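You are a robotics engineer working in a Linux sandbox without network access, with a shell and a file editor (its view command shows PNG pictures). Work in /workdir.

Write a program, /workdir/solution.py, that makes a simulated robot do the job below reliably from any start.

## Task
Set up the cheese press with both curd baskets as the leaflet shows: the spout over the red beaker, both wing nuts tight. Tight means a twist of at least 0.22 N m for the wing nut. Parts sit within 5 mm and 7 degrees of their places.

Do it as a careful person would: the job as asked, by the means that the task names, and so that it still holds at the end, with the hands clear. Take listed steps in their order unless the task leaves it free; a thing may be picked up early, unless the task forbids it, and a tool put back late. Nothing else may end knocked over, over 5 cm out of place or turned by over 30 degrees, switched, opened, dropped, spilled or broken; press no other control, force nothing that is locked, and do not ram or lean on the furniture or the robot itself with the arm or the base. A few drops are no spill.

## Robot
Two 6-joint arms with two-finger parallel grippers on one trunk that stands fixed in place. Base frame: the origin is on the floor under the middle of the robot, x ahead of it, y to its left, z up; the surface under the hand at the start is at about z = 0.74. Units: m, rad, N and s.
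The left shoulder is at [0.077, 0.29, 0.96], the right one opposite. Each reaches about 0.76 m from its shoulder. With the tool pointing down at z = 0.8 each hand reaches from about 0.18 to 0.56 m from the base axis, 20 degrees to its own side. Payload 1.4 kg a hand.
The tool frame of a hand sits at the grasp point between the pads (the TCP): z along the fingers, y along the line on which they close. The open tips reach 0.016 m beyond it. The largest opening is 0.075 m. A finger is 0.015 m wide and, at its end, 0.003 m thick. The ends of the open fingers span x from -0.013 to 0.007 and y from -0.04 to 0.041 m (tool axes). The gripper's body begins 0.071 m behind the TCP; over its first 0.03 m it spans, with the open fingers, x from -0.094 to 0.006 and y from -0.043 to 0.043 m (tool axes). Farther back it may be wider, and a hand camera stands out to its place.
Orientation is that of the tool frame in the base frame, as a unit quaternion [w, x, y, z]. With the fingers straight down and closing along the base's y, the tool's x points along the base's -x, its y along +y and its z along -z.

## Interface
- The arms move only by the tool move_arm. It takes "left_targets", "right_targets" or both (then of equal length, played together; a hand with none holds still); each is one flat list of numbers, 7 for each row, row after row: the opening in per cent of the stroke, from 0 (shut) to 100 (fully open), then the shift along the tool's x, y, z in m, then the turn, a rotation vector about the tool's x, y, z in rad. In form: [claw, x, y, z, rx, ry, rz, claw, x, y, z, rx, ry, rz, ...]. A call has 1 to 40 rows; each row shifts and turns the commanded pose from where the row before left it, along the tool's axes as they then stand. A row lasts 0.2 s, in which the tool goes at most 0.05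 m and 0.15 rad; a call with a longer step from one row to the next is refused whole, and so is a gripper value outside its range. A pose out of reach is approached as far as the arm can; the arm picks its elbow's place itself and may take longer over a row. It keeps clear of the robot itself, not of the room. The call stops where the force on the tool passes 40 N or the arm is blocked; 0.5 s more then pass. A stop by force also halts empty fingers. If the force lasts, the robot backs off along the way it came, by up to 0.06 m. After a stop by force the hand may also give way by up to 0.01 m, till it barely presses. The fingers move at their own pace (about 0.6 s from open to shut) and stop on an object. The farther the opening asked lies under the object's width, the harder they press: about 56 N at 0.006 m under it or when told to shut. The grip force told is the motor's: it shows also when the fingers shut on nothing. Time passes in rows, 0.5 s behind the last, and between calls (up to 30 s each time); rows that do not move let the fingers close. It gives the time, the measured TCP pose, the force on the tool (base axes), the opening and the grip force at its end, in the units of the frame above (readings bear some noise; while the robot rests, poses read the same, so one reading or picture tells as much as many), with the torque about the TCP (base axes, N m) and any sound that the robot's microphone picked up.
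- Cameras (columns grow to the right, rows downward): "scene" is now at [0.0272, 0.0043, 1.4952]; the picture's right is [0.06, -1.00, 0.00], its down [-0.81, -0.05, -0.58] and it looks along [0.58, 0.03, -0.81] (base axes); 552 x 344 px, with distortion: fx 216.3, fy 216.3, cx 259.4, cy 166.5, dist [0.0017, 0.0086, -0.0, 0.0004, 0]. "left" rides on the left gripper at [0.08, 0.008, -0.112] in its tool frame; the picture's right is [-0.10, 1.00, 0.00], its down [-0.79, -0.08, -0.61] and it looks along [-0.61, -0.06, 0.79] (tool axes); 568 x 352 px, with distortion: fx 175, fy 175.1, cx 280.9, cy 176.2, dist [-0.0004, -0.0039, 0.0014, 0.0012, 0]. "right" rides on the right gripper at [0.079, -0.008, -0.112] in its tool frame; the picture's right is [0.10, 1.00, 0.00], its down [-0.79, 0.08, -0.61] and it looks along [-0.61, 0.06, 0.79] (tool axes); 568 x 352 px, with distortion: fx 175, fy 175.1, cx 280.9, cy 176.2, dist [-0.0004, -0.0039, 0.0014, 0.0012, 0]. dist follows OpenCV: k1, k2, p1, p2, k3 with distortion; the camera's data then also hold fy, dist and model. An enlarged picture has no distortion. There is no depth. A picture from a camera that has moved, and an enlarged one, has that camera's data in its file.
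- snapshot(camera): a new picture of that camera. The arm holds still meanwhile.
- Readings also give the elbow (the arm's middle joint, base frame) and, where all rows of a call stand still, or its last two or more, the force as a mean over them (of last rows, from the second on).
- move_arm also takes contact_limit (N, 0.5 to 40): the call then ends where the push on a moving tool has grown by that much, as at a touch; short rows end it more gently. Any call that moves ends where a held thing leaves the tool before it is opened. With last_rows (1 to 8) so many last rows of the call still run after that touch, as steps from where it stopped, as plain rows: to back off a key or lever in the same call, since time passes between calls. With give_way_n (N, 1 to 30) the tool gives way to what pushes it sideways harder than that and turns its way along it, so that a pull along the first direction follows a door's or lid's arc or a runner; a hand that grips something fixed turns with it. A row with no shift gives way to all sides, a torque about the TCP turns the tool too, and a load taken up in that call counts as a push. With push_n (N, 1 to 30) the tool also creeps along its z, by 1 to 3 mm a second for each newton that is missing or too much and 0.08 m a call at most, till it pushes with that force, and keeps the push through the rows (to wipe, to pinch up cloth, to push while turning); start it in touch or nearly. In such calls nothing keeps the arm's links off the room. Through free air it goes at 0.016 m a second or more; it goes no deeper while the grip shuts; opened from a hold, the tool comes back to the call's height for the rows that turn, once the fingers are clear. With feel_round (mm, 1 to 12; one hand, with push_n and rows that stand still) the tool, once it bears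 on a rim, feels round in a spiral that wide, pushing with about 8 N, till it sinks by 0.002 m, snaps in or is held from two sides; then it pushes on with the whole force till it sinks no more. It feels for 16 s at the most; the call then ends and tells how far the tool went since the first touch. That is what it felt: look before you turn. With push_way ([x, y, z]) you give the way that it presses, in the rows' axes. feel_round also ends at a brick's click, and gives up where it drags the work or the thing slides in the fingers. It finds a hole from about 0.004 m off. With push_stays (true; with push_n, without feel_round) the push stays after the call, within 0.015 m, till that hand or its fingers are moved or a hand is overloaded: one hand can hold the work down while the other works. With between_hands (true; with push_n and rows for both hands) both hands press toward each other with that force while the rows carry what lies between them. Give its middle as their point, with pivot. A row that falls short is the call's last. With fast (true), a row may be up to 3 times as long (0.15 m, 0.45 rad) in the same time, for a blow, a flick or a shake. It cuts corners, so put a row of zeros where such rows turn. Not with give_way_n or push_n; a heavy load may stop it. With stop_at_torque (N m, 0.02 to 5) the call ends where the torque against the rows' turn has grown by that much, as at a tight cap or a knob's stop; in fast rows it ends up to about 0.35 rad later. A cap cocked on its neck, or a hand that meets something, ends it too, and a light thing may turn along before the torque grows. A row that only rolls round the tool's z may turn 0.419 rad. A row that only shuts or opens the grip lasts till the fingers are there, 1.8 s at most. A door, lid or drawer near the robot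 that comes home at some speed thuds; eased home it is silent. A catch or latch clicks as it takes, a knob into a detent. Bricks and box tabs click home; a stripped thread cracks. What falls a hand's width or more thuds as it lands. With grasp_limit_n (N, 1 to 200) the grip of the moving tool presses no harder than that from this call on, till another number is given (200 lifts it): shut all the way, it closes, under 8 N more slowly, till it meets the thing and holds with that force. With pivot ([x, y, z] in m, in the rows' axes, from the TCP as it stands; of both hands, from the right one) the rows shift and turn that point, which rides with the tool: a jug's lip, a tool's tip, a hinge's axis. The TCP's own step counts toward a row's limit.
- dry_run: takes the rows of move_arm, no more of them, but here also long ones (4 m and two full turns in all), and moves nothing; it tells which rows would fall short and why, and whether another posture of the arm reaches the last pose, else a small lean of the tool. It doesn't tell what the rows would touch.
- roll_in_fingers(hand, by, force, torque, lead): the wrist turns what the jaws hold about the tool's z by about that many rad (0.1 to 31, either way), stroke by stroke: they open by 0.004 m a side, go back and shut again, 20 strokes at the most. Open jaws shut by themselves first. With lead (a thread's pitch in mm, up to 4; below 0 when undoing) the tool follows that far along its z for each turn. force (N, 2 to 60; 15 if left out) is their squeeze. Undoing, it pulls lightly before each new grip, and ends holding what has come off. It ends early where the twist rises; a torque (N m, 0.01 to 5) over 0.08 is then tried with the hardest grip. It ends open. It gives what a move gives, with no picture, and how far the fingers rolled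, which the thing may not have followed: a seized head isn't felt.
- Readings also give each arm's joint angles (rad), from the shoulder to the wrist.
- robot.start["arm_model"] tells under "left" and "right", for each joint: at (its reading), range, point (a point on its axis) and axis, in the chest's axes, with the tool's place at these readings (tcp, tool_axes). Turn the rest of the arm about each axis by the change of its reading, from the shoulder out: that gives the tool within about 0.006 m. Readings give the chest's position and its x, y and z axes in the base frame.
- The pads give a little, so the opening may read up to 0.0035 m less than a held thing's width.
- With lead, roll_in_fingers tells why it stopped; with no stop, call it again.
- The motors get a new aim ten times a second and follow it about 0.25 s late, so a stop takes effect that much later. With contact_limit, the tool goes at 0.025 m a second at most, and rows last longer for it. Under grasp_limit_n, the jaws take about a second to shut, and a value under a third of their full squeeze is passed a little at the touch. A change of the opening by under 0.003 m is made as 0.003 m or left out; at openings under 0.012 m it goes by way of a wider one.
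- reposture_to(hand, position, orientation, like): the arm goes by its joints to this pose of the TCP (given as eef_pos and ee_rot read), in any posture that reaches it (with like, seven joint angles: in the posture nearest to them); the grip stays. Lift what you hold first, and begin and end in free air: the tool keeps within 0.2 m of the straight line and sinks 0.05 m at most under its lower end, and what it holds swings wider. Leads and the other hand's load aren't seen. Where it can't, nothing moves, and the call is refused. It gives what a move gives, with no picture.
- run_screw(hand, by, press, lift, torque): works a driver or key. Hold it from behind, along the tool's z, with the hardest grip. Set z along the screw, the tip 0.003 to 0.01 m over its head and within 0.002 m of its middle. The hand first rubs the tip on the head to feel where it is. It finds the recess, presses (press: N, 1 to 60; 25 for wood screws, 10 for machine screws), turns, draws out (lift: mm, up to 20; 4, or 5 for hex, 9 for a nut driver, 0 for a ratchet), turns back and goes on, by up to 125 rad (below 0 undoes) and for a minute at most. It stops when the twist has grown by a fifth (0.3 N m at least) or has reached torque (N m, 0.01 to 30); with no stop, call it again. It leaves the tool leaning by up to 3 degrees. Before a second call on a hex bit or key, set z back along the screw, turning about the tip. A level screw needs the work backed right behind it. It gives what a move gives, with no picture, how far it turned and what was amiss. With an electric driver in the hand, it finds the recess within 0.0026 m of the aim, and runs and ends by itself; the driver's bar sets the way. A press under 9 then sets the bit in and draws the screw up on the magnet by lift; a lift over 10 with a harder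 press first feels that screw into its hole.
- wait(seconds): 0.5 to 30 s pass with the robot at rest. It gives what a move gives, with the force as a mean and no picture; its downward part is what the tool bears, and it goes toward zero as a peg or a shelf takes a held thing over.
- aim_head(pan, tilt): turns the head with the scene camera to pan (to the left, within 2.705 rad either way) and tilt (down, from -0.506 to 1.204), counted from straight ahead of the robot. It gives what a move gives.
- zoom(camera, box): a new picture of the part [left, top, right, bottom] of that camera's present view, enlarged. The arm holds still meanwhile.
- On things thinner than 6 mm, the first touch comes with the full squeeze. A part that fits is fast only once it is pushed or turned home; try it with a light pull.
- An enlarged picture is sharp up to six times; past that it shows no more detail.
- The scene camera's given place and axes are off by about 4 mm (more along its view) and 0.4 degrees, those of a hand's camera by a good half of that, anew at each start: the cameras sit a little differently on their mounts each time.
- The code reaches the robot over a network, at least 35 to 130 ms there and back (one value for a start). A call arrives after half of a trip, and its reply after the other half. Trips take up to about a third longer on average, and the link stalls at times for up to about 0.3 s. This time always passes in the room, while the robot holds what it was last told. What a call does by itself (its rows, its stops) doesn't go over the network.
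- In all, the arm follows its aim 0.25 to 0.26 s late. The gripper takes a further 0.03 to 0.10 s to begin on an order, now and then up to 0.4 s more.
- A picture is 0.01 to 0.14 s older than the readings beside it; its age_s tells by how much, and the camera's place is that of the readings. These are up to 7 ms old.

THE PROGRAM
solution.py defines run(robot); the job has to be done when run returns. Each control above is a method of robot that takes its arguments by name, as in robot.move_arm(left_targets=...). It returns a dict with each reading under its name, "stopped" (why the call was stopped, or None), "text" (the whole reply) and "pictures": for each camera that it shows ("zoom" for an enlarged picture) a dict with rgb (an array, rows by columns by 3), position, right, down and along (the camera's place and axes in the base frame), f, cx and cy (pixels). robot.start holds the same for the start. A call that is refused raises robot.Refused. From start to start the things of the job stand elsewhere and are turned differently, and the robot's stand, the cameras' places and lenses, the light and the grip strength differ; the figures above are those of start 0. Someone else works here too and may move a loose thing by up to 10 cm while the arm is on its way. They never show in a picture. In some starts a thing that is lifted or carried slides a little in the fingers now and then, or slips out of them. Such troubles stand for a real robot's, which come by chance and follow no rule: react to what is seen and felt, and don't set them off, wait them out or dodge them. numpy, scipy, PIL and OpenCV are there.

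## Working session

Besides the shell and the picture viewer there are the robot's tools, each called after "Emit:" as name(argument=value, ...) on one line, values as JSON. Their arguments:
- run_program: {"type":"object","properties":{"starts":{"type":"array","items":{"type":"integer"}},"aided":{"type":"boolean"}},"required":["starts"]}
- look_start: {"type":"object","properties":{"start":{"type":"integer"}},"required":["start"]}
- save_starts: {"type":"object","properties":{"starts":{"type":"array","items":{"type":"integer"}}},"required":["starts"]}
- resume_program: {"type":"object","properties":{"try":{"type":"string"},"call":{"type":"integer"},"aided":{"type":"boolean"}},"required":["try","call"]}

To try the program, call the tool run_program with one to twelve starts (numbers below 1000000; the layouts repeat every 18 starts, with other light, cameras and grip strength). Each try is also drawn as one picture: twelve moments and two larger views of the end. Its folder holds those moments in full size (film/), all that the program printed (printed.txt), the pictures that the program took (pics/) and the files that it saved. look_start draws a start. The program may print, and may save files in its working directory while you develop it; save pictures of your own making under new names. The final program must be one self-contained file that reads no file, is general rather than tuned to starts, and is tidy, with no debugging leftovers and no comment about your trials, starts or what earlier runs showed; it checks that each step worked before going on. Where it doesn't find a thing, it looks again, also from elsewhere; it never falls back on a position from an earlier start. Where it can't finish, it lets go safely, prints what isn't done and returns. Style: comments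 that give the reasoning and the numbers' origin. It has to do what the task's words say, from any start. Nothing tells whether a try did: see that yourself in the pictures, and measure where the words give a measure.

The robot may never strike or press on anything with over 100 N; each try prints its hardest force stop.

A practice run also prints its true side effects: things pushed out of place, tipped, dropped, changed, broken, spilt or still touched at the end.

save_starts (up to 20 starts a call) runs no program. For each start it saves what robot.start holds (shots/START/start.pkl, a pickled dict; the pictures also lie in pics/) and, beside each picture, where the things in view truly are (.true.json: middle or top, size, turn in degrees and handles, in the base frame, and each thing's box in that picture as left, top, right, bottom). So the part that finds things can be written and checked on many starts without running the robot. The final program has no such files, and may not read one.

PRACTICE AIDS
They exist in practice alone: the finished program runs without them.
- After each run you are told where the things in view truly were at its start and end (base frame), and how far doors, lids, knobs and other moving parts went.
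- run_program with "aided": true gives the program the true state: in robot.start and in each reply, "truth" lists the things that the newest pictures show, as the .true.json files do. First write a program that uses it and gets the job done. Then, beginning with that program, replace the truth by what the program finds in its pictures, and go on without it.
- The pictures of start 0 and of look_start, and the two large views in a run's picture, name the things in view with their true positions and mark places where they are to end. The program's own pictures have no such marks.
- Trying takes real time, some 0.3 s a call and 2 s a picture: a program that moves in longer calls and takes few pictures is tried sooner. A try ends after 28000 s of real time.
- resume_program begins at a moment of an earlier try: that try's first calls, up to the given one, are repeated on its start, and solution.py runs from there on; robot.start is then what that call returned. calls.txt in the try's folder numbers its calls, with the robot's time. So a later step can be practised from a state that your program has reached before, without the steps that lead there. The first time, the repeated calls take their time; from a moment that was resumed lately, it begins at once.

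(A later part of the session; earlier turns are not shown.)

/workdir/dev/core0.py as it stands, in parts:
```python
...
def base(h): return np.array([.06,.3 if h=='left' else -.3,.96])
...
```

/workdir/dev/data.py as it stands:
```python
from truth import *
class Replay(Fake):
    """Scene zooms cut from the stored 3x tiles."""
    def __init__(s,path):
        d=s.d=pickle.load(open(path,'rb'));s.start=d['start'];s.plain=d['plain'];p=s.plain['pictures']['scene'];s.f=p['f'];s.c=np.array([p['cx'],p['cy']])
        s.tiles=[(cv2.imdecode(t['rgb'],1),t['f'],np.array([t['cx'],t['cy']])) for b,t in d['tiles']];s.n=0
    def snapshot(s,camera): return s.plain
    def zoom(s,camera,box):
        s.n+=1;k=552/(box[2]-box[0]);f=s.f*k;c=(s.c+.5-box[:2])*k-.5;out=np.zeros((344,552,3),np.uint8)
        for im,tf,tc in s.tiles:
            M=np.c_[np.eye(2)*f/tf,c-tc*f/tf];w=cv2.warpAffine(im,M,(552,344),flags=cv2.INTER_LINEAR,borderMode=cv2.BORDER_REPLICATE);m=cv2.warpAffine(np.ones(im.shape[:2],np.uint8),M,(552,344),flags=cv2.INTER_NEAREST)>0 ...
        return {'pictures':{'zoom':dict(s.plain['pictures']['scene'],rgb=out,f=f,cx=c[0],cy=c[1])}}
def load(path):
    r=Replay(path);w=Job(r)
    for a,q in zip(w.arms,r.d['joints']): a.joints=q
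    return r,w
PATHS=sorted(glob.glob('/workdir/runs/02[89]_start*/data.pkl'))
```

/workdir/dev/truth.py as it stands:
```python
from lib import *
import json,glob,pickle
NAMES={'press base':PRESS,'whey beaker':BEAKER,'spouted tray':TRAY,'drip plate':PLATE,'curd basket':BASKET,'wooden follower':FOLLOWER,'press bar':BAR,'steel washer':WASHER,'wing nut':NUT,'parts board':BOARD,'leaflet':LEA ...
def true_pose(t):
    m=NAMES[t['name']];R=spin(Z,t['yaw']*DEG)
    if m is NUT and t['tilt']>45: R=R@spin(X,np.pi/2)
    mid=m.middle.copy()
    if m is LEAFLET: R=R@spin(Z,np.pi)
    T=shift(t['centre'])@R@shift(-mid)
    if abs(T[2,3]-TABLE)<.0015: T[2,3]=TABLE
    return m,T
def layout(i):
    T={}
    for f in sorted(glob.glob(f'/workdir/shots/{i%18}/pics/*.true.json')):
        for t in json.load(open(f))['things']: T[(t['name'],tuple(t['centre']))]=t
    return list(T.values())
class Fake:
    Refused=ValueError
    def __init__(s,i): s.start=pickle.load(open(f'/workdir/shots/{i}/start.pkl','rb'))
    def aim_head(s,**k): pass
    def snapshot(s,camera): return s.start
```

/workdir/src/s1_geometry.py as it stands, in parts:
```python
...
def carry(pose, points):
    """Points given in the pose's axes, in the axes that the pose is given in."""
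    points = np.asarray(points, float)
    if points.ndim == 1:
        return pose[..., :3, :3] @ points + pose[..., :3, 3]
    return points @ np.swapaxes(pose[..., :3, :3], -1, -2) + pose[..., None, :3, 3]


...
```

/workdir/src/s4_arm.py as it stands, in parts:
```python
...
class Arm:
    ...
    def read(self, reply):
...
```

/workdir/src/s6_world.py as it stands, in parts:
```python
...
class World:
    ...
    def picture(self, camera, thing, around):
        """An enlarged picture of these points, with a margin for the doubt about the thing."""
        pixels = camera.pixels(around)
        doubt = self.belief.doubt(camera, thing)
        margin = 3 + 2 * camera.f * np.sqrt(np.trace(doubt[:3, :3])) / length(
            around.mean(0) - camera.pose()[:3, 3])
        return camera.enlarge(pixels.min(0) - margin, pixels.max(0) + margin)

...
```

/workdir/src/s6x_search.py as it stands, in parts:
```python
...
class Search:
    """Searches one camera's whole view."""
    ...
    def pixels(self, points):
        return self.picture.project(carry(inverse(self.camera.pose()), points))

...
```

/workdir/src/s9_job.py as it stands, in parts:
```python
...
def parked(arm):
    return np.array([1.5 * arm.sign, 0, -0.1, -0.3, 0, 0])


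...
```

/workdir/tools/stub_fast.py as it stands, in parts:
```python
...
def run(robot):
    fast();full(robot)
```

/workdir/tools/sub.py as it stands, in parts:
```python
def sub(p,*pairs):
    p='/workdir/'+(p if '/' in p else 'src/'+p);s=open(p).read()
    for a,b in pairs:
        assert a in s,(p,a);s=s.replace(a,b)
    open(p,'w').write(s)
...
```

```bash
cd /workdir && sed -n 330,550p src/s9_job.py; cat dev/hooks.py dev/lib.py
```

```text
        self.clear_hands()
        for thing in self.things[1:]:
            if thing is self.suspect and thing.parent is not self.press:
                self.lose(thing)
            elif (thing is self.suspect or thing.parent is not self.press) and (
                    self.outline(self.scene, thing)[1] > 0.5 and thing.model is not LEAFLET
                    and not self.sees(self.scene, thing)):
                self.lose(thing)
        self.survey()


# ---------------------------------------------------------------------------- the job

REACH = 0.55    # farther from both shoulders than this, a hand cannot swing round a rod
PULL = 0.035    # the press is drawn nearer by this much at most, well within the task's 5 cm


class Job(Porter):

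    def __init__(self, robot):
        super().__init__(robot)
        self.press, self.suspect, self.ground = self.missing[0], None, None
        self.twists = [0.12]    # what the motors read while a nut runs free
        self.seats = []

        def seat(model, x, y, z, entry, **options):
            self.seats.append(Seat(model, self.press, shift([x * MM, y * MM, z * MM]), entry,
                                   **options))
            return self.seats[-1]

        # The leaflet's order.  The heights add up from the parts' sizes.
        seat(BEAKER, 0, RING_Y, PLINTH, 3)
        below = seat(TRAY, 0, 0, PEDESTAL, 7)
        for model, z, entry, play in ((BASKET, 62, 14, 3), (FOLLOWER, 90, 24, 0.5),
                                      (PLATE, 115, 7, 0.3), (BASKET, 126, 14, 3),
                                      (FOLLOWER, 154, 24, 0.5)):
            below = seat(model, 0, 0, z, entry, on=below, play=play)
        self.bar = seat(BAR, 0, 0, 186, 37, rods=(-ROD_X, ROD_X))
        for x in (-ROD_X, ROD_X):   # the fingers reach below a washer, so it slides the last bit
            seat(WASHER, x, 0, 204, 19, on=self.bar, drop=7, rods=[x], tips=(0, -10, 10, -20, 20))
        # A rod's top 11 mm have no thread.
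        self.nuts = [seat(NUT, x, 0, 212, 11, on=self.bar, rods=[x], spins=range(0, 180, 15))
                     for x in (-ROD_X, ROD_X)]
        self.undone = [f'the {seat.model.name} is not in place' for seat in self.seats]
        self.undone.append('the wing nuts are not tight')

    def insist(self, step, *arguments):
        """Does a step; after a trouble it sorts things out and begins that step anew."""
        for self.troubles in range(6):
            try:
                if self.troubles:
                    self.recover()
                return step(*arguments)
            except Trouble as trouble:
                print(f'Trouble: {trouble}.')
        raise Trouble('six tries have failed')

    def work(self):
        self.unfold()
        self.insist(self.get_ready)
        # The far nut comes first, as the hand passes close over the near rod to turn it.
        self.nuts.sort(key=lambda seat: -seat.pose()[0, 3])
        for seat in self.seats[:-2]:
            for nut in self.all(NUT):
                self.insist(self.make_way, nut)
            if seat is self.bar:
                self.insist(self.draw_near, self.press.pose()[:3, 3].copy())
            self.insist(self.fill, seat)
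            self.undone.pop(0)
        # Each nut is run down before the next is tightened, so that the bar comes down level.
        self.insist(self.screw, self.nuts[0], False)
        self.undone.pop(0)
        self.insist(self.screw, self.nuts[1], True)
        self.undone.pop(0)
        for seat in 3 * self.nuts:
            if self.insist(self.screw, seat, True) < 60 * DEG:
                break
        self.undone.pop(0)

    def get_ready(self):
        self.look(self.scene, [self.table])
        self.search(self.scene, 3)
        if self.press in self.missing:
            raise Trouble('the press is not found')
        for arm in self.arms:
            self.calibrate(arm)
        self.survey()
        self.ground = np.array([thing.pose()[:3, 3] for thing in self.things
                                if thing.model not in (CHASSIS, LEAFLET)])

    def fill(self, seat):
        """Brings a part to the seat, by way of the table where one grasp will not do."""
        taken = [other.part for other in self.seats if other is not seat]
        for _ in range(5):
            parts = [part for part in self.all(seat.model) if part not in taken]
            there = [part for part in parts if part.parent is self.press]
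            if there and seat.holds(there[0]):
                seat.part = there[0]
                return
            if there:   # each new grasp may shift what is below, so less is asked of the next try
                seat.slack = max(seat.slack, min(seat.slack + 1.2 * MM, 4.7 * MM))
            self.move(*self.plan({part: self.station(part) for part in there or parts}, seat))
        raise Trouble(f'the {seat.model.name} does not stay in its place')

    def pull(self):
        """The arm that is to draw the press nearer, and the shift: none if both rods are near."""
        ways = [min([(arm, (arm.foot - seat.pose())[:3, 3] * [1, 1, 0]) for arm in self.arms],
                    key=lambda way: length(way[1])) for seat in self.nuts]
        arm, way = max(ways, key=lambda way: length(way[1]))
        return arm, way / length(way) * PULL * (length(way) > REACH)

    def make_way(self, nut):
        """Sets a nut aside if the finished stack would shut it in."""
        start = self.station(nut)
        pulled = shift(self.pull()[1]) @ self.press.pose()
        ghosts = [self.add(model, pulled) for model in (PRESS, STACK)]
        try:
            if Station(self, nut, nut.level()).least() < 2 * HAND_OVER or start.least() == np.inf:
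                return
            aside = self.plan({nut: start}, self.nuts[0], direct=False)
        finally:
            self.things = [thing for thing in self.things if thing not in ghosts]
        self.move(*aside)

    def draw_near(self, origin):
        """Pulls the press nearer by a rod, held so low that it slides and does not tip."""
        arm, pull = self.pull()
        if not pull.any() or length(self.press.pose()[:3, 3] - origin) > PULL / 4:
            return
        grips = shift([(x * MM, 0, z * MM) for x in (-ROD_X, ROD_X) for z in (75, 90, 105)])
        tools = (self.press.pose() @ grips[:, None, None]
                 @ spin(Z, np.arange(0, 360, 10) * DEG)[:, None]
                 @ spin(Y, np.array([-60, -67, -74]) * DEG) @ DOWN @ rise(-5 * MM)).reshape(-1, 4, 4)
        costs = sum(hand_costs(self, arm, poses, 0.03, ignore, 0) for poses, ignore in (
            (tools, None), (tools @ rise(-0.04), None), (shift(pull) @ tools, self.press)))
        if costs.min() == np.inf:
            return
        grip = inverse(self.press.pose()) @ tools[costs.argmin()]
        self.park(self.other(arm))
        arm.opening = 0.03
        self.travel(arm, self.press.pose() @ grip @ rise(-0.04))
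        if not self.sees(arm.camera, self.press):
            raise Trouble('the press is not where it was')
        arm.settle(self.press.pose() @ grip, within=1 * MM)
        start = arm.pose()
        try:
            arm.grip(0, grasp_limit_n=200)
            # The soft arm stretches by a few centimetres before the press follows.
            for share in np.arange(0.15, 2.5, 0.15):
                arm.glide(shift(share * pull) @ start, 3 * MM)
                if (arm.pose() - start)[:3, 3] @ pull > 0.9 * PULL ** 2:
                    break
        finally:
            moved = shift((arm.pose() - start)[:3, 3])
            arm.glide(moved @ start)
            arm.grip(0.03)
            arm.glide(moved @ start @ rise(-0.04))
        # It has turned about the rod by some degrees as it trailed.
        rod = shift([np.sign(grip[0, 3]) * ROD_X * MM, 0, 0])
        poses = moved @ self.press.pose() @ rod @ spin(Z, np.arange(-12, 13, 4) * DEG) @ inverse(rod)
        self.press.loosen(self.press.rests(4, 2))
        if not (self.suppose(self.scene, self.press, poses) and self.sees(arm.camera, self.press)):
            raise Trouble('the press is not seen after the pull')

    def screw(self, seat, tight):
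        """Sets a nut on and turns it down to its washer, or till it is tight; returns how far."""
        self.fill(seat)
        nut, bar = seat.part, self.bar.part
        self.suspect = nut
        swing = max((Swing(self, arm, nut) for arm in self.arms),
                    key=lambda swing: swing.span - swing.cost / 2)
        arm, total, fast = swing.arm, 0, False
        if swing.span < 90 * DEG:
            raise Trouble('neither hand can swing round the wing nut')

        def height():
            """Finds the wings; returns how far the nut is above its washer.

            Under one nut alone the bar gives way and tilts, so a level bar's height counts too.
            """
            nut.loosen(np.diag(sigmas(0.1, 0.3, 0.1, 10) ** 2))
            bar.loosen(bar.doubts(0.2, 0.15, 0.1, 0.1))
            self.press.loosen(self.press.rests(0.5, 0.3))
            turns = nut.local @ spin(Z, np.arange(6) * np.pi / 6)
            if not self.suppose(arm.camera, nut, turns, [bar, self.press]):
                raise Trouble('the wing nut is not seen on its rod')
            over_bar = inverse(np.array([bar.local, self.bar.place])) @ nut.local
            return over_bar[:, 2, 3].min() - BAR.height - WASHER.height

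        self.park(self.other(arm))
        arm.opening = STRADDLE
        self.travel(arm, swing.tool(swing.swung) @ rise(-0.03))
        height()
        try:
            arm.glide(swing.tool(swing.swung))
            for _ in range(70):     # 7 mm of thread are 35 of the shortest strokes
                above = height()
                if fast and above < 2.5 * MM or not tight and above < 0.5 * MM:
                    return total
                # The stop comes about a millimetre after the washer is touched.
                step = 6 if above < 1 * MM else 25 if above < 2.5 * MM else 180
                turned, fast = swing.stroke(step * DEG, self.twists)
                total += turned
            raise Trouble('the wing nut does not come down')
        finally:
            arm.grip(STRADDLE)
            arm.glide(swing.tool(swing.swung) @ rise(-0.03))


def run(robot):
    job = Job(robot)
    try:
        job.work()
    except (Trouble, robot.Refused) as trouble:
        print(f'Given up: {trouble}.')
    with suppress(Trouble, robot.Refused):
        job.clear_hands()
    print('Not done: ' + '; '.join(job.undone) + '.' if job.undone else 'The press is set up.')
"""Development harness: call counting, logging of fits, checkpoints."""
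from truth import *
import lib,time,os,functools,traceback
class Proxy:
    def __init__(s,robot): s._r=robot;s.n=0;s.start=robot.start;s.Refused=robot.Refused;s.last=robot.start;s.clock=robot.start['clock'];s.truth=[]
    def __getattr__(s,k):
        if k.startswith('_'): raise AttributeError(k)
        f=getattr(s._r,k)
        def g(**kw):
            r=f(**kw);s.n+=1;s.last=r;s.clock=r.get('clock',s.clock)
            if 'left_eef_pos' in r: s.reading=r
            if r.get('truth'): s.truth=r['truth']
            if r.get('stopped'): say('STOPPED',r['stopped'])
            if 'out of reach' in r.get('text',''): say('STOPPED',[l for l in r['text'].splitlines() if 'out of reach' in l])
            for line in r.get('text','').splitlines():
                if any(w in line.lower() for w in('sound','heard','thud','click','crack')): say('SOUND',line)
            return r
        return g
    def __getstate__(s): return {'n':s.n}
    def __setstate__(s,d): s.__dict__.update(d)
G={'log':open('log.txt','a') if 'runs' in os.getcwd() else None,'t0':time.time(),'k':0,'fits':[]}
def say(*a): print(f"[{G['robot'].n:4d} {G['robot'].clock:5.0f}s {time.time()-G['t0']:4.0f}]",*a,file=G['log'],flush=True)
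def mm(v): return np.round(np.asarray(v)*1e3,1)
def md(g): return f'{mm(g[:3])} {np.degrees(g[3:]).round(1)}'
def overlay(pic,fits):
    im=pic.rgb.copy()
    for f in fits:
        for T,c in((f.expected,(255,0,255)),(f.pose,(0,255,0))):
            for u in pic.project(carry(T,f.points))[::1 if c[1] else 3]: cv2.circle(im,tuple((u*16).astype(int)),12,c,-1,cv2.LINE_AA,4)
    return im
_fit=World.fit
def fit(self,pic,thing,*jolt):
    f=_fit(self,pic,thing,*jolt)
    if G.get('quiet'): return f
    if not hasattr(pic,'k'): G['k']=pic.k=G['robot'].n;pic.fits=[]
    if f is None: say('  fit',pic.camera.name,thing.model.name,'not in view');return f
    if jolt and pic.fits and f.score<pic.fits[-1].score+.06: return f
    g=gap(f.expected,f.pose);pic.fits.append(f);R=thing.pose()[:3,:3]
    say(f'  {"JOLT" if jolt else "fit"} {pic.camera.name} {thing.model.name} n={len(f.points)} sc={f.score:.2f} d={md(np.r_[R@g[:3],R@g[3:]])} chi={np.sqrt(g@f.prior@g):.1f} sig={mm(np.sqrt(f.doubt.diagonal()[:3]))}')
    os.makedirs('fits',exist_ok=True);cv2.imwrite(f'fits/{pic.k:04d}.jpg',overlay(pic,pic.fits)[...,::-1],[cv2.IMWRITE_JPEG_QUALITY,80])
    return f
World.fit=fit
_find=Search.find
def find(self,thing):
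    G['quiet']=True
    try: r=_find(self,thing)
    finally: G['quiet']=False
    say('find',self.camera.name,thing.model.name,'MISSING '+str(np.round(r,3).tolist()) if thing in self.world.missing else f'{thing.pose()[:3,3].round(3)} tilt {np.degrees(tilt(thing.pose())):.0f} {off_truth(thing)}');return r
Search.find=find
def off_truth(th):
    m=th.model;ts=[t for t in G['robot'].truth if NAMES.get(t['name']) is m]
    if not ts: return ''
    c=carry(th.pose(),m.middle);t=min(ts,key=lambda t:length(c-t['centre']))
    return f"| est-true {mm(c-t['centre'])} true {t['centre']} tilt {t['tilt']} yaw {t['yaw']}"
def wrap(cls,name,fmt):
    f=getattr(cls,name)
    @functools.wraps(f)
    def g(self,*a,**k):
        r=f(self,*a,**k);say(name,fmt(self,r,*a,**k));return r
    setattr(cls,name,g)
wrap(Arm,'settle',lambda s,r,tool,point=PAD,**k:f'{s.side} miss {mm(s.miss(tool,point))} {np.degrees(length(gap(s.pose(),tool)[3:])):.2f}')
wrap(Arm,'lower',lambda s,r,tool,point=PAD,**k:f'{s.side} above {mm(r)} miss {mm(s.miss(tool,point))} F {G["robot"].last[s.side+"_force"]}')
if os.environ.get('STEER'): wrap(Arm,'steer',lambda s,r,tool,point,onward=0,free=0:f'      miss {mm(s.miss(rise(onward)@tool,point))} rot {np.degrees(gap(s.pose(),tool)[3:]).round(2)} lead {mm(s.lead[:3])}')
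wrap(Arm,'grip',lambda s,r,o,**k:f'{s.side} {mm(o)} -> {mm(s.width)} {s.squeeze}N')
wrap(World,'travel',lambda s,r,arm,goal:f'{arm.side} to {arm.pose()[:3,3].round(3)} q {arm.joints.round(2)}')
def calib(job):
    for a in job.arms: say(a.side,'dq',np.degrees(a.offset).round(1),'sag',mm(a.sag),'foot',mm(a.foot_error),'cam',md(gap(a.camera.mount,a.camera.local)))
def compare(job,only=None):
    G['robot'].snapshot(camera='scene')
    for t in G['robot'].last.get('truth',[]):
        m=NAMES[t['name']]
        if only is not None and m is not only.model or not job.all(m): continue
        th=min(job.all(m),key=lambda th:length(carry(th.pose(),m.middle)-t['centre']))
        if only in(None,th): say('  truth',m.name,'est-true',mm(carry(th.pose(),m.middle)-t['centre']),'true',t['centre'],'tilt',t['tilt'],'est',np.degrees(tilt(th.pose())).round(1),'yaw',t['yaw'])
def checkpoint(job,name):
    pickle.dump(job,open(f'{name}.pkl','wb'));say('CHECKPOINT',name,'call',job.robot.n)
for _cls in (Model,Pinch):
    def _red(self): 
        for k,v in vars(lib).items():
            if v is self: return (_get,(k,))
        for m,ps in PINCHES.items():
            if self in ps: return (_pinch,(m,ps.index(self)))
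    _cls.__reduce__=_red
def _get(k): return getattr(lib,k)
def _pinch(m,i): return PINCHES[m][i]
def begin(robot):
    G['robot']=Proxy(robot);return G['robot']
def resume(robot,path):
    job=pickle.load(open(path,'rb'));n=job.robot.n;job.robot.__init__(robot);job.robot.n=n;G['robot']=job.robot
    for a in job.arms: a.offset,a.sag,a.foot_error,a.play=np.split(a.errors,[6,11,14])
    return job
def which(robot): return int(os.getcwd().split('start')[-1].split('_')[0])

def truths(job,names=('wing nut',)):
    r=G['robot'].snapshot(camera='scene')
    for t in r.get('truth',[]):
        if t['name'] in names: say('  TRUTH',{k:v for k,v in t.items() if k not in('box','size','name')})
def shot(job,name,arm,point,r=.04):
    ims=[]
    for cam in (arm.camera,job.scene):
        px=cam.pixels(point+r*np.r_[np.eye(3),-np.eye(3)]);ims.append(cv2.resize(cam.enlarge(px.min(0),px.max(0)).rgb,(568,352)))
    cv2.imwrite(f'shot_{name}.jpg',np.vstack(ims)[...,::-1])
def state(arm,tag=''):
    r=G['robot'].reading;T=arm.pose();A=arm.links(arm.aim())[-1];g=gap(T,A);R=T[:3,:3]
    say(tag,'pad',mm(carry(T,PAD)),'lag',md(np.r_[R@g[:3],R@g[3:]]),'F',r[arm.side+'_force'],'M',r[arm.side+'_moment'],'w',mm(arm.width),'held',mm(arm.held.pose()[:3,3]) if arm.held else '')

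def before(cls,name,fmt):
    f=getattr(cls,name)
    @functools.wraps(f)
    def g(self,*a,**k):
        say('>>',name,fmt(self,*a,**k))
        try: return f(self,*a,**k)
        except Trouble as t:
            if not hasattr(t,'told'): t.told=1;say('!! TROUBLE',t,'@',' < '.join(f'{x.name}:{x.lineno}' for x in traceback.extract_tb(t.__traceback__)[::-1] if x.name!='g'))
            raise
    setattr(cls,name,g)
def lean(T): return f'{np.degrees(np.arcsin(-T[2,0])):.0f}'
before(Porter,'move',lambda s,th,c,to:f"{th.model.name} {th.pose()[:3,3].round(3)} {c.arm.side} pinch {PINCHES[th.model].index(c.pinch)} cost {c.cost:.1f} lean {lean(th.level()@c.tool)}>{lean(to.pose()@c.turn@c.tool)} to {to.base.model.name} {to.pose()[:3,3].round(3)}")
for _n in('recover','clear_hands','survey'): before(Porter,_n,lambda s:'')
before(Porter,'put_away',lambda s,a:a.side)
before(Porter,'peek',lambda s,t,l:t.model.name)
before(Porter,'lose',lambda s,t:t.model.name)
_move=Porter.move
def move(s,th,c,to):
    _move(s,th,c,to);say('== moved',th.model.name,'off seat',md(gap(to.base.pose()@to.place,th.pose())),off_truth(th))
Porter.move=move
wrap(Surveyor,'calibrate',lambda s,r,a:f"{a.side} dq {np.degrees(a.offset).round(1)} foot {mm(a.foot_error)} {off_truth(s.press)}")
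wrap(Swing,'stroke',lambda s,r,step,tw:f'turned {r[0]/DEG:.0f} tight {r[1]} span {s.span/DEG:.0f} last {np.round(tw[-6:],2)} {off_truth(s.nut)}')
wrap(Swing,'bite',lambda s,r:f'at {s.swung/DEG:.0f} play {r/DEG:.0f} width {mm(s.arm.width)}')
def _stepper(name):
    f=getattr(Job,name)
    @functools.wraps(f)
    def g(self,*a):
        if G['log'] and not any(x.held or x.way for x in self.arms) and not G.get('depth'): checkpoint(self,f'cp{self.robot.n:04d}')
        G['depth']=G.get('depth',0)+1
        try: return f(self,*a)
        finally: G['depth']-=1
    setattr(Job,name,g);before(Job,name,lambda s,*a:' '.join(x.model.name if hasattr(x,'model') else str(x) for x in a))
for _n in('get_ready','fill','draw_near','screw'): _stepper(_n)
def full(robot,path=None):
    """The whole program, or its rest from a checkpoint."""
    try:
        if path:
            job=resume(robot,path);job.unfold=lambda:0
            if job.ground is not None: job.get_ready=lambda:0
            Job.__getstate__=lambda s:{k:v for k,v in vars(s).items() if k not in('unfold','get_ready')}
            job.undone=['x']*13;lib.Job=lambda r:setattr(lib,'Job',Job) or job;lib.run(job.robot)
        else: lib.run(begin(robot))
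    except Enough as e: say('ENOUGH',e);print('ENOUGH',e)
    except BaseException: say(traceback.format_exc());raise
    import resource;u=resource.getrusage(resource.RUSAGE_SELF);say('END cpu',round(u.ru_utime+u.ru_stime),'MB',u.ru_maxrss//1024)

_let_go=Porter.let_go
def let_go(s,arm,seat,turn):
    if seat.rods:
        th=arm.held;off=(th.pose()-seat.pose())[:3,3];v=(th.pose()-arm.camera.pose())[:3,3];a=np.arctan2(v[1],v[0])
        say('ONROD',th.model.name,'along,across,z',mm(spin(Z,-a)[:3,:3]@off),'elev %.0f'%np.degrees(np.arcsin(-v[2]/length(v))),'tilt %.1f'%np.degrees(tilt(th.pose())))
    return _let_go(s,arm,seat,turn)
Porter.let_go=let_go
class Enough(BaseException): pass
_recover=Porter.recover
def recover(s):
    G['troubles']=G.get('troubles',0)+1
    if G['troubles']>G.get('most',7): raise Enough('too many troubles')
    return _recover(s)
Porter.recover=recover
_send=Arm.send
def send(s,*a,**k):
    if G.get('robot') and time.time()-G['t0']>G.get('minutes',110)*60: raise Enough('out of real time')
    return _send(s,*a,**k)
Arm.send=send
def fast():
    """Only two strokes a nut."""
    G['minutes']=55;_stroke=Swing.stroke
    def stroke(s,*a):
        r=_stroke(s,*a);s.count=getattr(s,'count',0)+1
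        if s.count==2: raise StopIteration
        return r
    Swing.stroke=stroke;_screw=Job.screw
    def screw(s,seat,tight):
        if getattr(seat,'done',0): return 0
        try: _screw(s,seat,tight)
        except StopIteration: seat.done=1
        return 0
    Job.screw=screw
"""The sources as one module, with true line numbers."""
import glob as _glob
for _f in sorted(_glob.glob('/workdir/src/s*.py')): exec(compile(open(_f).read(),_f,'exec'))
np.set_printoptions(suppress=True,linewidth=200,precision=4)
```

```bash
cd /workdir && cat > tools/build.sh <<'E'
#!/bin/sh
# concatenates the sources into solution.py
cd /workdir && python - <<'P'
import glob,re
t='\n\n\n'.join(open(f).read().strip('\n') for f in sorted(glob.glob('src/s*.py')))+'\n'
t=re.sub(r'\n{4,}','\n\n\n',t)
open('solution.py','w').write(t);compile(t,'solution.py','exec')
print(len(t.splitlines()),'lines; long:',[i+1 for i,l in enumerate(t.splitlines()) if len(l)>100])
P
E
chmod +x tools/build.sh; cat tools/lg.sh tools/stub_fast.py tools/stub_full.py tools/sub.py dev/truth.py; ls runs | tail -12; df -h /workdir | tail -1; free -m
```

```text
#!/bin/bash
# lg.sh run from to [pattern]  -> log lines between calls
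awk -v a=$2 -v b=$3 '{n=substr($0,2,4)+0; if(n>=a&&n<=b) print}' /workdir/runs/$1/log.txt | grep -E "${4:-.}" | sed -E 's/^\[ *([0-9]+) +[0-9]+s +[0-9]+\]/\1/; s/ +/ /g; s/\[ /[/g' | cut -c1-${W:-170}
import sys;sys.path.insert(0,'/workdir/dev')
from hooks import full,fast
def run(robot):
    fast();full(robot)
import sys;sys.path.insert(0,'/workdir/dev')
from hooks import full
def run(robot):
    full(robot)
def sub(p,*pairs):
    p='/workdir/'+(p if '/' in p else 'src/'+p);s=open(p).read()
    for a,b in pairs:
        assert a in s,(p,a);s=s.replace(a,b)
    open(p,'w').write(s)
def cut(p,start,end,new):
    p='/workdir/'+(p if '/' in p else 'src/'+p);s=open(p).read();a=s.index(start);b=s.index(end,a) if end else len(s)
    open(p,'w').write(s[:a]+new+s[b:])
from lib import *
import json,glob,pickle
NAMES={'press base':PRESS,'whey beaker':BEAKER,'spouted tray':TRAY,'drip plate':PLATE,'curd basket':BASKET,'wooden follower':FOLLOWER,'press bar':BAR,'steel washer':WASHER,'wing nut':NUT,'parts board':BOARD,'leaflet':LEAFLET}
def true_pose(t):
    m=NAMES[t['name']];R=spin(Z,t['yaw']*DEG)
    if m is NUT and t['tilt']>45: R=R@spin(X,np.pi/2)
    mid=m.middle.copy()
    if m is LEAFLET: R=R@spin(Z,np.pi)
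    T=shift(t['centre'])@R@shift(-mid)
    if abs(T[2,3]-TABLE)<.0015: T[2,3]=TABLE
    return m,T
def layout(i):
    T={}
    for f in sorted(glob.glob(f'/workdir/shots/{i%18}/pics/*.true.json')):
        for t in json.load(open(f))['things']: T[(t['name'],tuple(t['centre']))]=t
    return list(T.values())
class Fake:
    Refused=ValueError
    def __init__(s,i): s.start=pickle.load(open(f'/workdir/shots/{i}/start.pkl','rb'))
    def aim_head(s,**k): pass
    def snapshot(s,camera): return s.start
033_start7
034_start1
034_start7
035_start0
035_start10
035_start11
035_start13
035_start14
035_start17
035_start3
035_start4
035_start6
/dev/vda        252G  4.6G   77G   6% /
               total        used        free      shared  buff/cache   available
Mem:            3984         369        3412          13         440        3615
Swap:              0           0           0
```

```bash
cd /workdir && W=200 tools/lg.sh 035_start6 0 140 'find|>>|!!|==' | head -50; echo; W=200 tools/lg.sh 035_start10 0 140 'find|>>|!!|==' | head -50
```

```text
8 >> get_ready 
19 find scene press [0.527 0.06 0.74 ] tilt 0 | est-true [0.6 -0.6 2.4] true [0.502, 0.063, 0.851] tilt 0 yaw -96.0
23 find scene leaflet [0.876 0.149 0.739] tilt 1 
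27 find scene basket [0.341 0.27 0.74 ] tilt 0 | est-true [0.7 -0.1 -0. ] true [0.34, 0.27, 0.766] tilt 0 yaw -73.0
30 find scene basket [0.5 0.255 0.74 ] tilt 0 | est-true [0.3 -0.1 0. ] true [0.5, 0.255, 0.766] tilt 0 yaw -90.0
34 find scene tray [0.373 -0.141 0.74 ] tilt 0 | est-true [0.3 0.1 -0.1] true [0.362, -0.14, 0.749] tilt 0 yaw -96.0
35 find scene drip plate [0.56 -0.153 0.74 ] tilt 0 | est-true [0.4 -0.3 0.5] true [0.56, -0.153, 0.752] tilt 0 yaw -62.0
36 find scene bar MISSING [[0.451, -0.26, 0.74]]
71 >> survey 
82 find scene bar MISSING [[0.451, -0.26, 0.74]]
82 >> peek bar
87 find left bar MISSING []
93 find right bar MISSING []
114 find right bar MISSING [[0.451, -0.27, 0.74]]
123 find left bar [0.452 -0.271 0.74 ] tilt 0 | est-true [57.8 76.5 0. ] true [0.394, -0.347, 0.749] tilt 0 yaw 8.0
127 find left follower MISSING [[0.375, -0.63, 0.74], [0.463, -0.63, 0.74], [0.417, -0.655, 0.74], [0.295, -0.828, 0.74]]
139 find scene follower [0.429 0.507 0.74 ] tilt 0 | est-true [0.2 -0.8 0. ] true [0.429, 0.508, 0.756] tilt 0 yaw -114.0
140 find scene follower [0.578 0.402 0.74 ] tilt 0 | est-true [-0.6 -0.3 0. ] true [0.579, 0.402, 0.756] tilt 0 yaw 132.0
140 find scene parts board MISSING []
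140 >> peek parts board

8 >> get_ready 
19 find scene press [0.355 0.068 0.74 ] tilt 0 | est-true [0.3 -4.3 2.6] true [0.331, 0.072, 0.851] tilt 0 yaw -88.0
23 find scene leaflet [0.785 0.169 0.74 ] tilt 0 
27 find scene basket [0.471 0.307 0.74 ] tilt 0 | est-true [0.3 -3.4 0.1] true [0.471, 0.31, 0.766] tilt 0 yaw 65.0
30 find scene basket [0.253 0.277 0.74 ] tilt 0 | est-true [0.1 -4.1 0. ] true [0.253, 0.281, 0.766] tilt 0 yaw 4.0
32 find scene tray [0.539 -0.052 0.74 ] tilt 0 | est-true [300.6 85.7 0.3] true [0.229, -0.134, 0.749] tilt 0 yaw -105.0
33 find scene drip plate [0.236 -0.139 0.74 ] tilt 0 | est-true [-299.7 -92.4 0.3] true [0.536, -0.047, 0.752] tilt 0 yaw -83.0
35 find scene bar [0.404 -0.444 0.74 ] tilt 0 | est-true [-0.4 -5.1 -0. ] true [0.404, -0.439, 0.749] tilt 0 yaw 138.0
38 find scene follower [0.288 0.454 0.74 ] tilt 0 | est-true [0.2 -3.4 0. ] true [0.288, 0.457, 0.756] tilt 0 yaw -136.0
40 find scene follower [0.525 0.46 0.74 ] tilt 0 | est-true [-0.6 -4.3 0. ] true [0.526, 0.464, 0.756] tilt 0 yaw 173.0
41 find scene parts board [0.426 -0.172 0.74 ] tilt 0 
42 find scene beaker [0.506 0.127 0.74 ] tilt 0 | est-true [-0.3 -4.5 0. ] true [0.506, 0.132, 0.756] tilt 0 yaw -121.0
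44 find scene washer [0.451 -0.169 0.756] tilt 0 | est-true [-0.7 -4.5 0. ] true [0.452, -0.165, 0.757] tilt 0 yaw -84.0
45 find scene washer [0.498 -0.164 0.756] tilt 0 | est-true [-0. -4.3 0. ] true [0.498, -0.16, 0.757] tilt 0 yaw -84.0
46 find scene wing nut [0.427 -0.308 0.748] tilt 91 | est-true [-0.8 -5.4 0.3] true [0.431, -0.292, 0.748] tilt 90 yaw 162.0
47 find scene wing nut MISSING [[0.187, 0.124, 0.74]]
86 >> survey 
97 find scene wing nut MISSING [[0.187, 0.124, 0.74]]
97 >> peek wing nut
103 find left wing nut [0.169 0.111 0.748] tilt 90 | est-true [-1. -6.1 0.4] true [0.18, 0.112, 0.748] tilt 90 yaw 65.0
103 >> fill beaker
103 >> move beaker [0.505 0.127 0.74 ] left pinch 0 cost 0.9 lean 10>11 to press [0.272 0.066 0.762]
```

```bash
cd /workdir && rm -f view/*; ls runs/035_start6/pics | head -20; ls runs/035_start6 | head -30; cat dev/data.py; cat dev/t17.py | head -50
```

```text
000_left.json
000_left.png
000_right.json
000_right.png
000_scene.json
000_scene.png
002_scene.json
002_scene.png
011_zoom.json
011_zoom.png
012_zoom.json
012_zoom.png
013_zoom.json
013_zoom.png
014_zoom.json
014_zoom.png
015_zoom.json
015_zoom.png
016_zoom.json
016_zoom.png
calls.txt
cp0008.pkl
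cp0782.pkl
cp0823.pkl
cp0862.pkl
cp0907.pkl
cp0955.pkl
cp1006.pkl
cp1120.pkl
cp1163.pkl
cp1220.pkl
cp1228.pkl
cp1235.pkl
cp1242.pkl
film
film.png
fits
log.txt
pics
printed.txt
solution.py
from truth import *
class Replay(Fake):
    """Scene zooms cut from the stored 3x tiles."""
        d=s.d=pickle.load(open(path,'rb'));s.start=d['start'];s.plain=d['plain'];p=s.plain['pictures']['scene'];s.f=p['f'];s.c=np.array([p['cx'],p['cy']])
        s.tiles=[(cv2.imdecode(t['rgb'],1),t['f'],np.array([t['cx'],t['cy']])) for b,t in d['tiles']];s.n=0
    def snapshot(s,camera): return s.plain
    def zoom(s,camera,box):
        s.n+=1;k=552/(box[2]-box[0]);f=s.f*k;c=(s.c+.5-box[:2])*k-.5;out=np.zeros((344,552,3),np.uint8)
        for im,tf,tc in s.tiles:
            M=np.c_[np.eye(2)*f/tf,c-tc*f/tf];w=cv2.warpAffine(im,M,(552,344),flags=cv2.INTER_LINEAR,borderMode=cv2.BORDER_REPLICATE);m=cv2.warpAffine(np.ones(im.shape[:2],np.uint8),M,(552,344),flags=cv2.INTER_NEAREST)>0;out[m]=w[m]
        return {'pictures':{'zoom':dict(s.plain['pictures']['scene'],rgb=out,f=f,cx=c[0],cy=c[1])}}
def load(path):
    r=Replay(path);w=Job(r)
    for a,q in zip(w.arms,r.d['joints']): a.joints=q
    return r,w
PATHS=sorted(glob.glob('/workdir/runs/02[89]_start*/data.pkl'))
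from data import *
import time,sys
_m=Search.merits;_f=World.fit
for p in PATHS:
    if sys.argv[1:] and p[-11:-9] not in sys.argv[1:]: continue
    r,w=load(p);t0=time.time();s=Search(w,w.scene,3);out=['init%.0f'%(time.time()-t0)]
    for th in list(w.missing):
        m=th.model;t1=time.time();left=s.find(th);T=[true_pose(t)[1] for t in r.d['truth'] if NAMES[t['name']] is m];err=''
        def wrong(P):
            if not T: return ''
            g=min([gap(x,P) for x in T],key=lambda g:length(g[:3]));a=0 if m.round else wrapped(length(g[3:]),np.pi if m in(BAR,NUT) else 2*np.pi)
            return f'E{length(g[:3])*1e3:.0f}/{a/DEG:.0f}' if length(g[:3])>(.03 if m is LEAFLET else .013) or abs(a)>.12 else ''
        good=[t for t in s.trials if not wrong(t[2])];bad=[t for t in s.trials if wrong(t[2])]
        def f(ts):
            if not ts: return '-'
            t=max(ts,key=lambda t:t[0]);return f'{t[0]*100:.0f}'+'p'*bool(t[1])
        out.append(m.name[:4]+':'+f(good)+'/'+f(bad)+('!MISS%d'%len(left) if th in w.missing else wrong(th.pose()))+(f'({time.time()-t1:.0f}s)' if time.time()-t1>4 else ''))
    print(p[-11:-9],' '.join(out),'%.0fs'%(time.time()-t0),r.n,flush=True)
    im=s.picture.rgb.copy()
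    for th in w.things[1:]:
        for u in s.picture.project(carry(inverse(w.scene.pose())@th.pose(),w.outline(w.scene,th,s.picture)[0][0])): cv2.circle(im,tuple(u.astype(int)),1,(0,255,0),-1)
    cv2.imwrite(f'/tmp/det{p[-11:-9]}.jpg',im[...,::-1]);cv2.imwrite(f'/tmp/tint{p[-11:-9]}.png',np.array([(160,60,0),(230,230,230),(60,140,220),(0,255,255),(0,0,255),(60,60,60)],np.uint8)[s.tints]//(2-s.table[...,None]))
```

```bash
cd /workdir && cat >> dev/data.py <<'E'

class RunReplay(Replay):
    """The first panorama of a run."""
    def __init__(s,run):
        d=f'/workdir/runs/{run}/pics/';i=int(run.split('start')[1].split('_')[0]);s.start=pickle.load(open(f'/workdir/shots/{i%18}/start.pkl','rb'))
        def pic(n):
            j=json.load(open(n[:-3]+'json'));j['rgb']=cv2.imread(n)[...,::-1].copy();return j
        p=pic(d+'002_scene.png');s.plain={'pictures':{'scene':p}};s.f=p['f'];s.c=np.array([p['cx'],p['cy']]);s.n=0
        z=[pic(n) for n in sorted(glob.glob(d+'*_zoom.png'))[:45]];z=[t for t in z if t['position']==p['position']]
        z=sorted(z,key=lambda t:t['f']);s.tiles=[(t['rgb'],t['f'],np.array([t['cx'],t['cy']])) for t in z]
        s.d={'joints':[parked(type('A',(),{'sign':k})) for k in(1,-1)],'truth':layout(i)}
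def load_run(run):
    r=RunReplay(run);w=Job(r)
    for a,q in zip(w.arms,r.d['joints']): a.joints=q
    return r,w
PALETTE=np.array([(160,60,0),(230,230,230),(60,140,220),(0,255,255),(0,0,255),(60,60,60)],np.uint8)
E
cat runs/035_start6/pics/002_scene.json | head -c 700; echo; cat runs/035_start6/pics/012_zoom.json | head -c 700; cd dev && cat > t27.py <<'E'
from data import *
import sys
r,w=load_run(sys.argv[1]);s=Search(w,w.scene,3)
cv2.imwrite('/workdir/view/pan.jpg',np.vstack([s.picture.rgb[...,::-1][250:900],(PALETTE[s.tints]//(2-s.table[...,None]))[250:900]]))
E
python t27.py 035_start6
```

```text
{"position": [0.0297, 0.0076, 1.4988], "right": [0.0997, -0.995, 0.0], "down": [-0.781, -0.0782, -0.6196], "along": [0.6165, 0.0618, -0.7849], "f": 240.7, "cx": 259.4, "cy": 166.5, "fy": 240.6, "dist": [0.0017, 0.0086, -0.0, 0.0004, 0], "model": "radial", "age_s": 0.034}
{"position": [0.0297, 0.0076, 1.4988], "right": [0.0997, -0.995, 0.0], "down": [-0.781, -0.0782, -0.6196], "along": [0.6166, 0.0617, -0.7849], "f": 712.4, "cx": 761.9, "cy": 491.3, "age_s": 0.022}
```

View /workdir/view/pan.jpg

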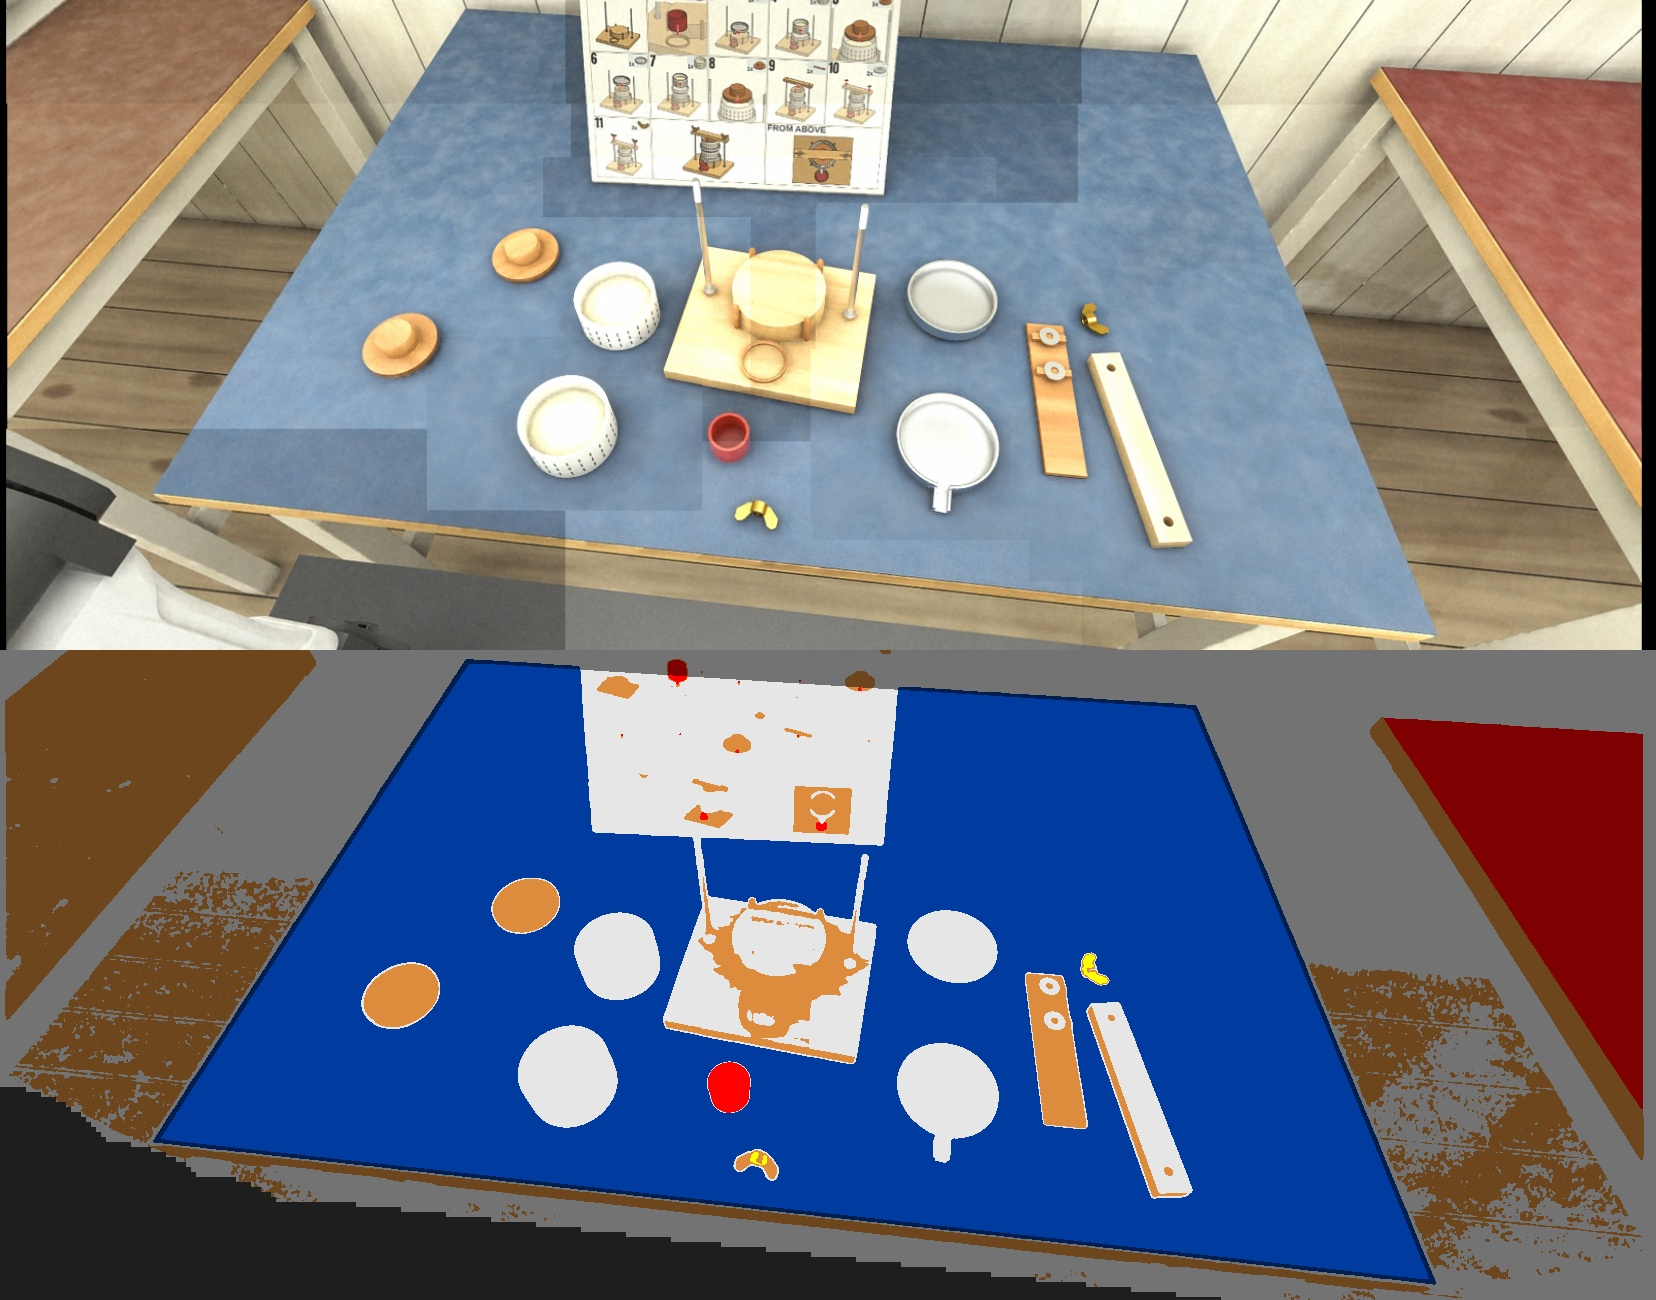

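```bash
cd /workdir/dev && rm -f ../view/*; cat > t28.py <<'E'
from data import *
import sys
# pixel statistics on true parts in the raw tiles
runs=['035_start%d'%i for i in(0,3,4,6,10,11,13,14,17)]+['031_start%d'%i for i in(2,7,8)]
for run in runs:
    r,w=load_run(run);r.tiles=r.tiles[:9];s=Search(w,w.scene,3);p=s.picture
    logs=np.log(p.smooth+2);t=logs[...,:2]-logs[...,1:];b=t[::4,::4].reshape(-1,2);base=np.median([(-0.15,-0.17),*b[b.sum(1)<-0.1]],0);t-=base
    out=[run[4:],str(base.round(2))]
    for name,pts in(('press bar',[(x,0,18) for x in range(-70,71,10)]),('parts board',[(x,y,8) for x in(-8,0,8) for y in range(-80,0,10)]),('drip plate',[(x,y,11) for x in(-20,0,20) for y in(-20,0,20)]),('curd basket',[(x,y,28) for x in(-10,0,10) for y in(-10,0,10)])):
        T=[true_pose(x)[1] for x in r.d['truth'] if x['name']==name]
        if not T: continue
        u=np.rint(s.pixels(carry(T[0],np.array(pts)*MM))).astype(int).clip(0,p.size-1)
        out.append(f"{name[-5:]} {np.median(p.smooth[u[:,1],u[:,0]],0).astype(int)} {np.median(t[u[:,1],u[:,0]],0).round(2)}")
    print(' '.join(out))
    if run=='035_start10': cv2.imwrite('/workdir/view/pan.jpg',np.vstack([s.picture.rgb[...,::-1][350:900,300:1300],(PALETTE[s.tints]//(2-s.table[...,None]))[350:900,300:1300]]))
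E
python t28.py
```

```text
start0 [-0.2  -0.23] s bar [241 209 153] [0.34 0.54] board [193 143  95] [0.49 0.62] plate [171 173 170] [0.19 0.24] asket [0 0 0] [0.2  0.23]
start3 [-0.15 -0.17] s bar [0 0 0] [0.15 0.17] board [0 0 0] [0.15 0.17] plate [0 0 0] [0.15 0.17] asket [0 0 0] [0.15 0.17]
start4 [-0.08 -0.07] s bar [236 191 124] [0.29 0.5 ] board [211 139  76] [0.49 0.67] plate [165 148 125] [0.19 0.23] asket [239 217 171] [0.18 0.31]
start6 [-0.18 -0.15] s bar [252 253 213] [0.18 0.25] board [247 193 117] [0.43 0.62] plate [187 187 171] [0.18 0.23] asket [253 253 254] [0.18 0.15]
start10 [-0.15 -0.18] s bar [0 0 0] [0.15 0.18] board [200 137  81] [0.52 0.7 ] plate [158 150 140] [0.2  0.25] asket [242 225 189] [0.21 0.35]
start11 [-0.21 -0.25] s bar [254 234 176] [0.29 0.53] board [218 160 102] [0.52 0.68] plate [179 182 182] [0.19 0.24] asket [254 254 240] [0.21 0.29]
start13 [-0.22 -0.21] s bar [221 213 165] [0.26 0.47] board [180 133  83] [0.52 0.67] plate [146 148 142] [0.21 0.25] asket [217 219 195] [0.21 0.33]
start14 [-0.15 -0.19] s bar [249 212 152] [0.29 0.51] board [199 142  92] [0.48 0.61] plate [175 166 157] [0.2  0.25] asket [0 0 0] [0.15 0.19]
start17 [-0.13 -0.15] s bar [0 0 0] [0.13 0.15] board [205 142  85] [0.49 0.65] plate [169 159 144] [0.19 0.25] asket [0 0 0] [0.13 0.15]
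start2 [-0.16 -0.17] s bar [0 0 0] [0.16 0.17] board [241 176 113] [0.47 0.61] plate [0 0 0] [0.16 0.17] asket [0 0 0] [0.16 0.17]
start7 [-0.09 -0.11] s bar [254 210 138] [0.28 0.52] board [228 152  85] [0.5  0.68] plate [179 163 143] [0.18 0.24] asket [254 245 197] [0.13 0.32]
start8 [-0.17 -0.17] s bar [252 221 154] [0.3  0.52] board [209 153  87] [0.47 0.62] plate [214 210 202] [0.18 0.2 ] asket [254 253 221] [0.17 0.3 ]
```

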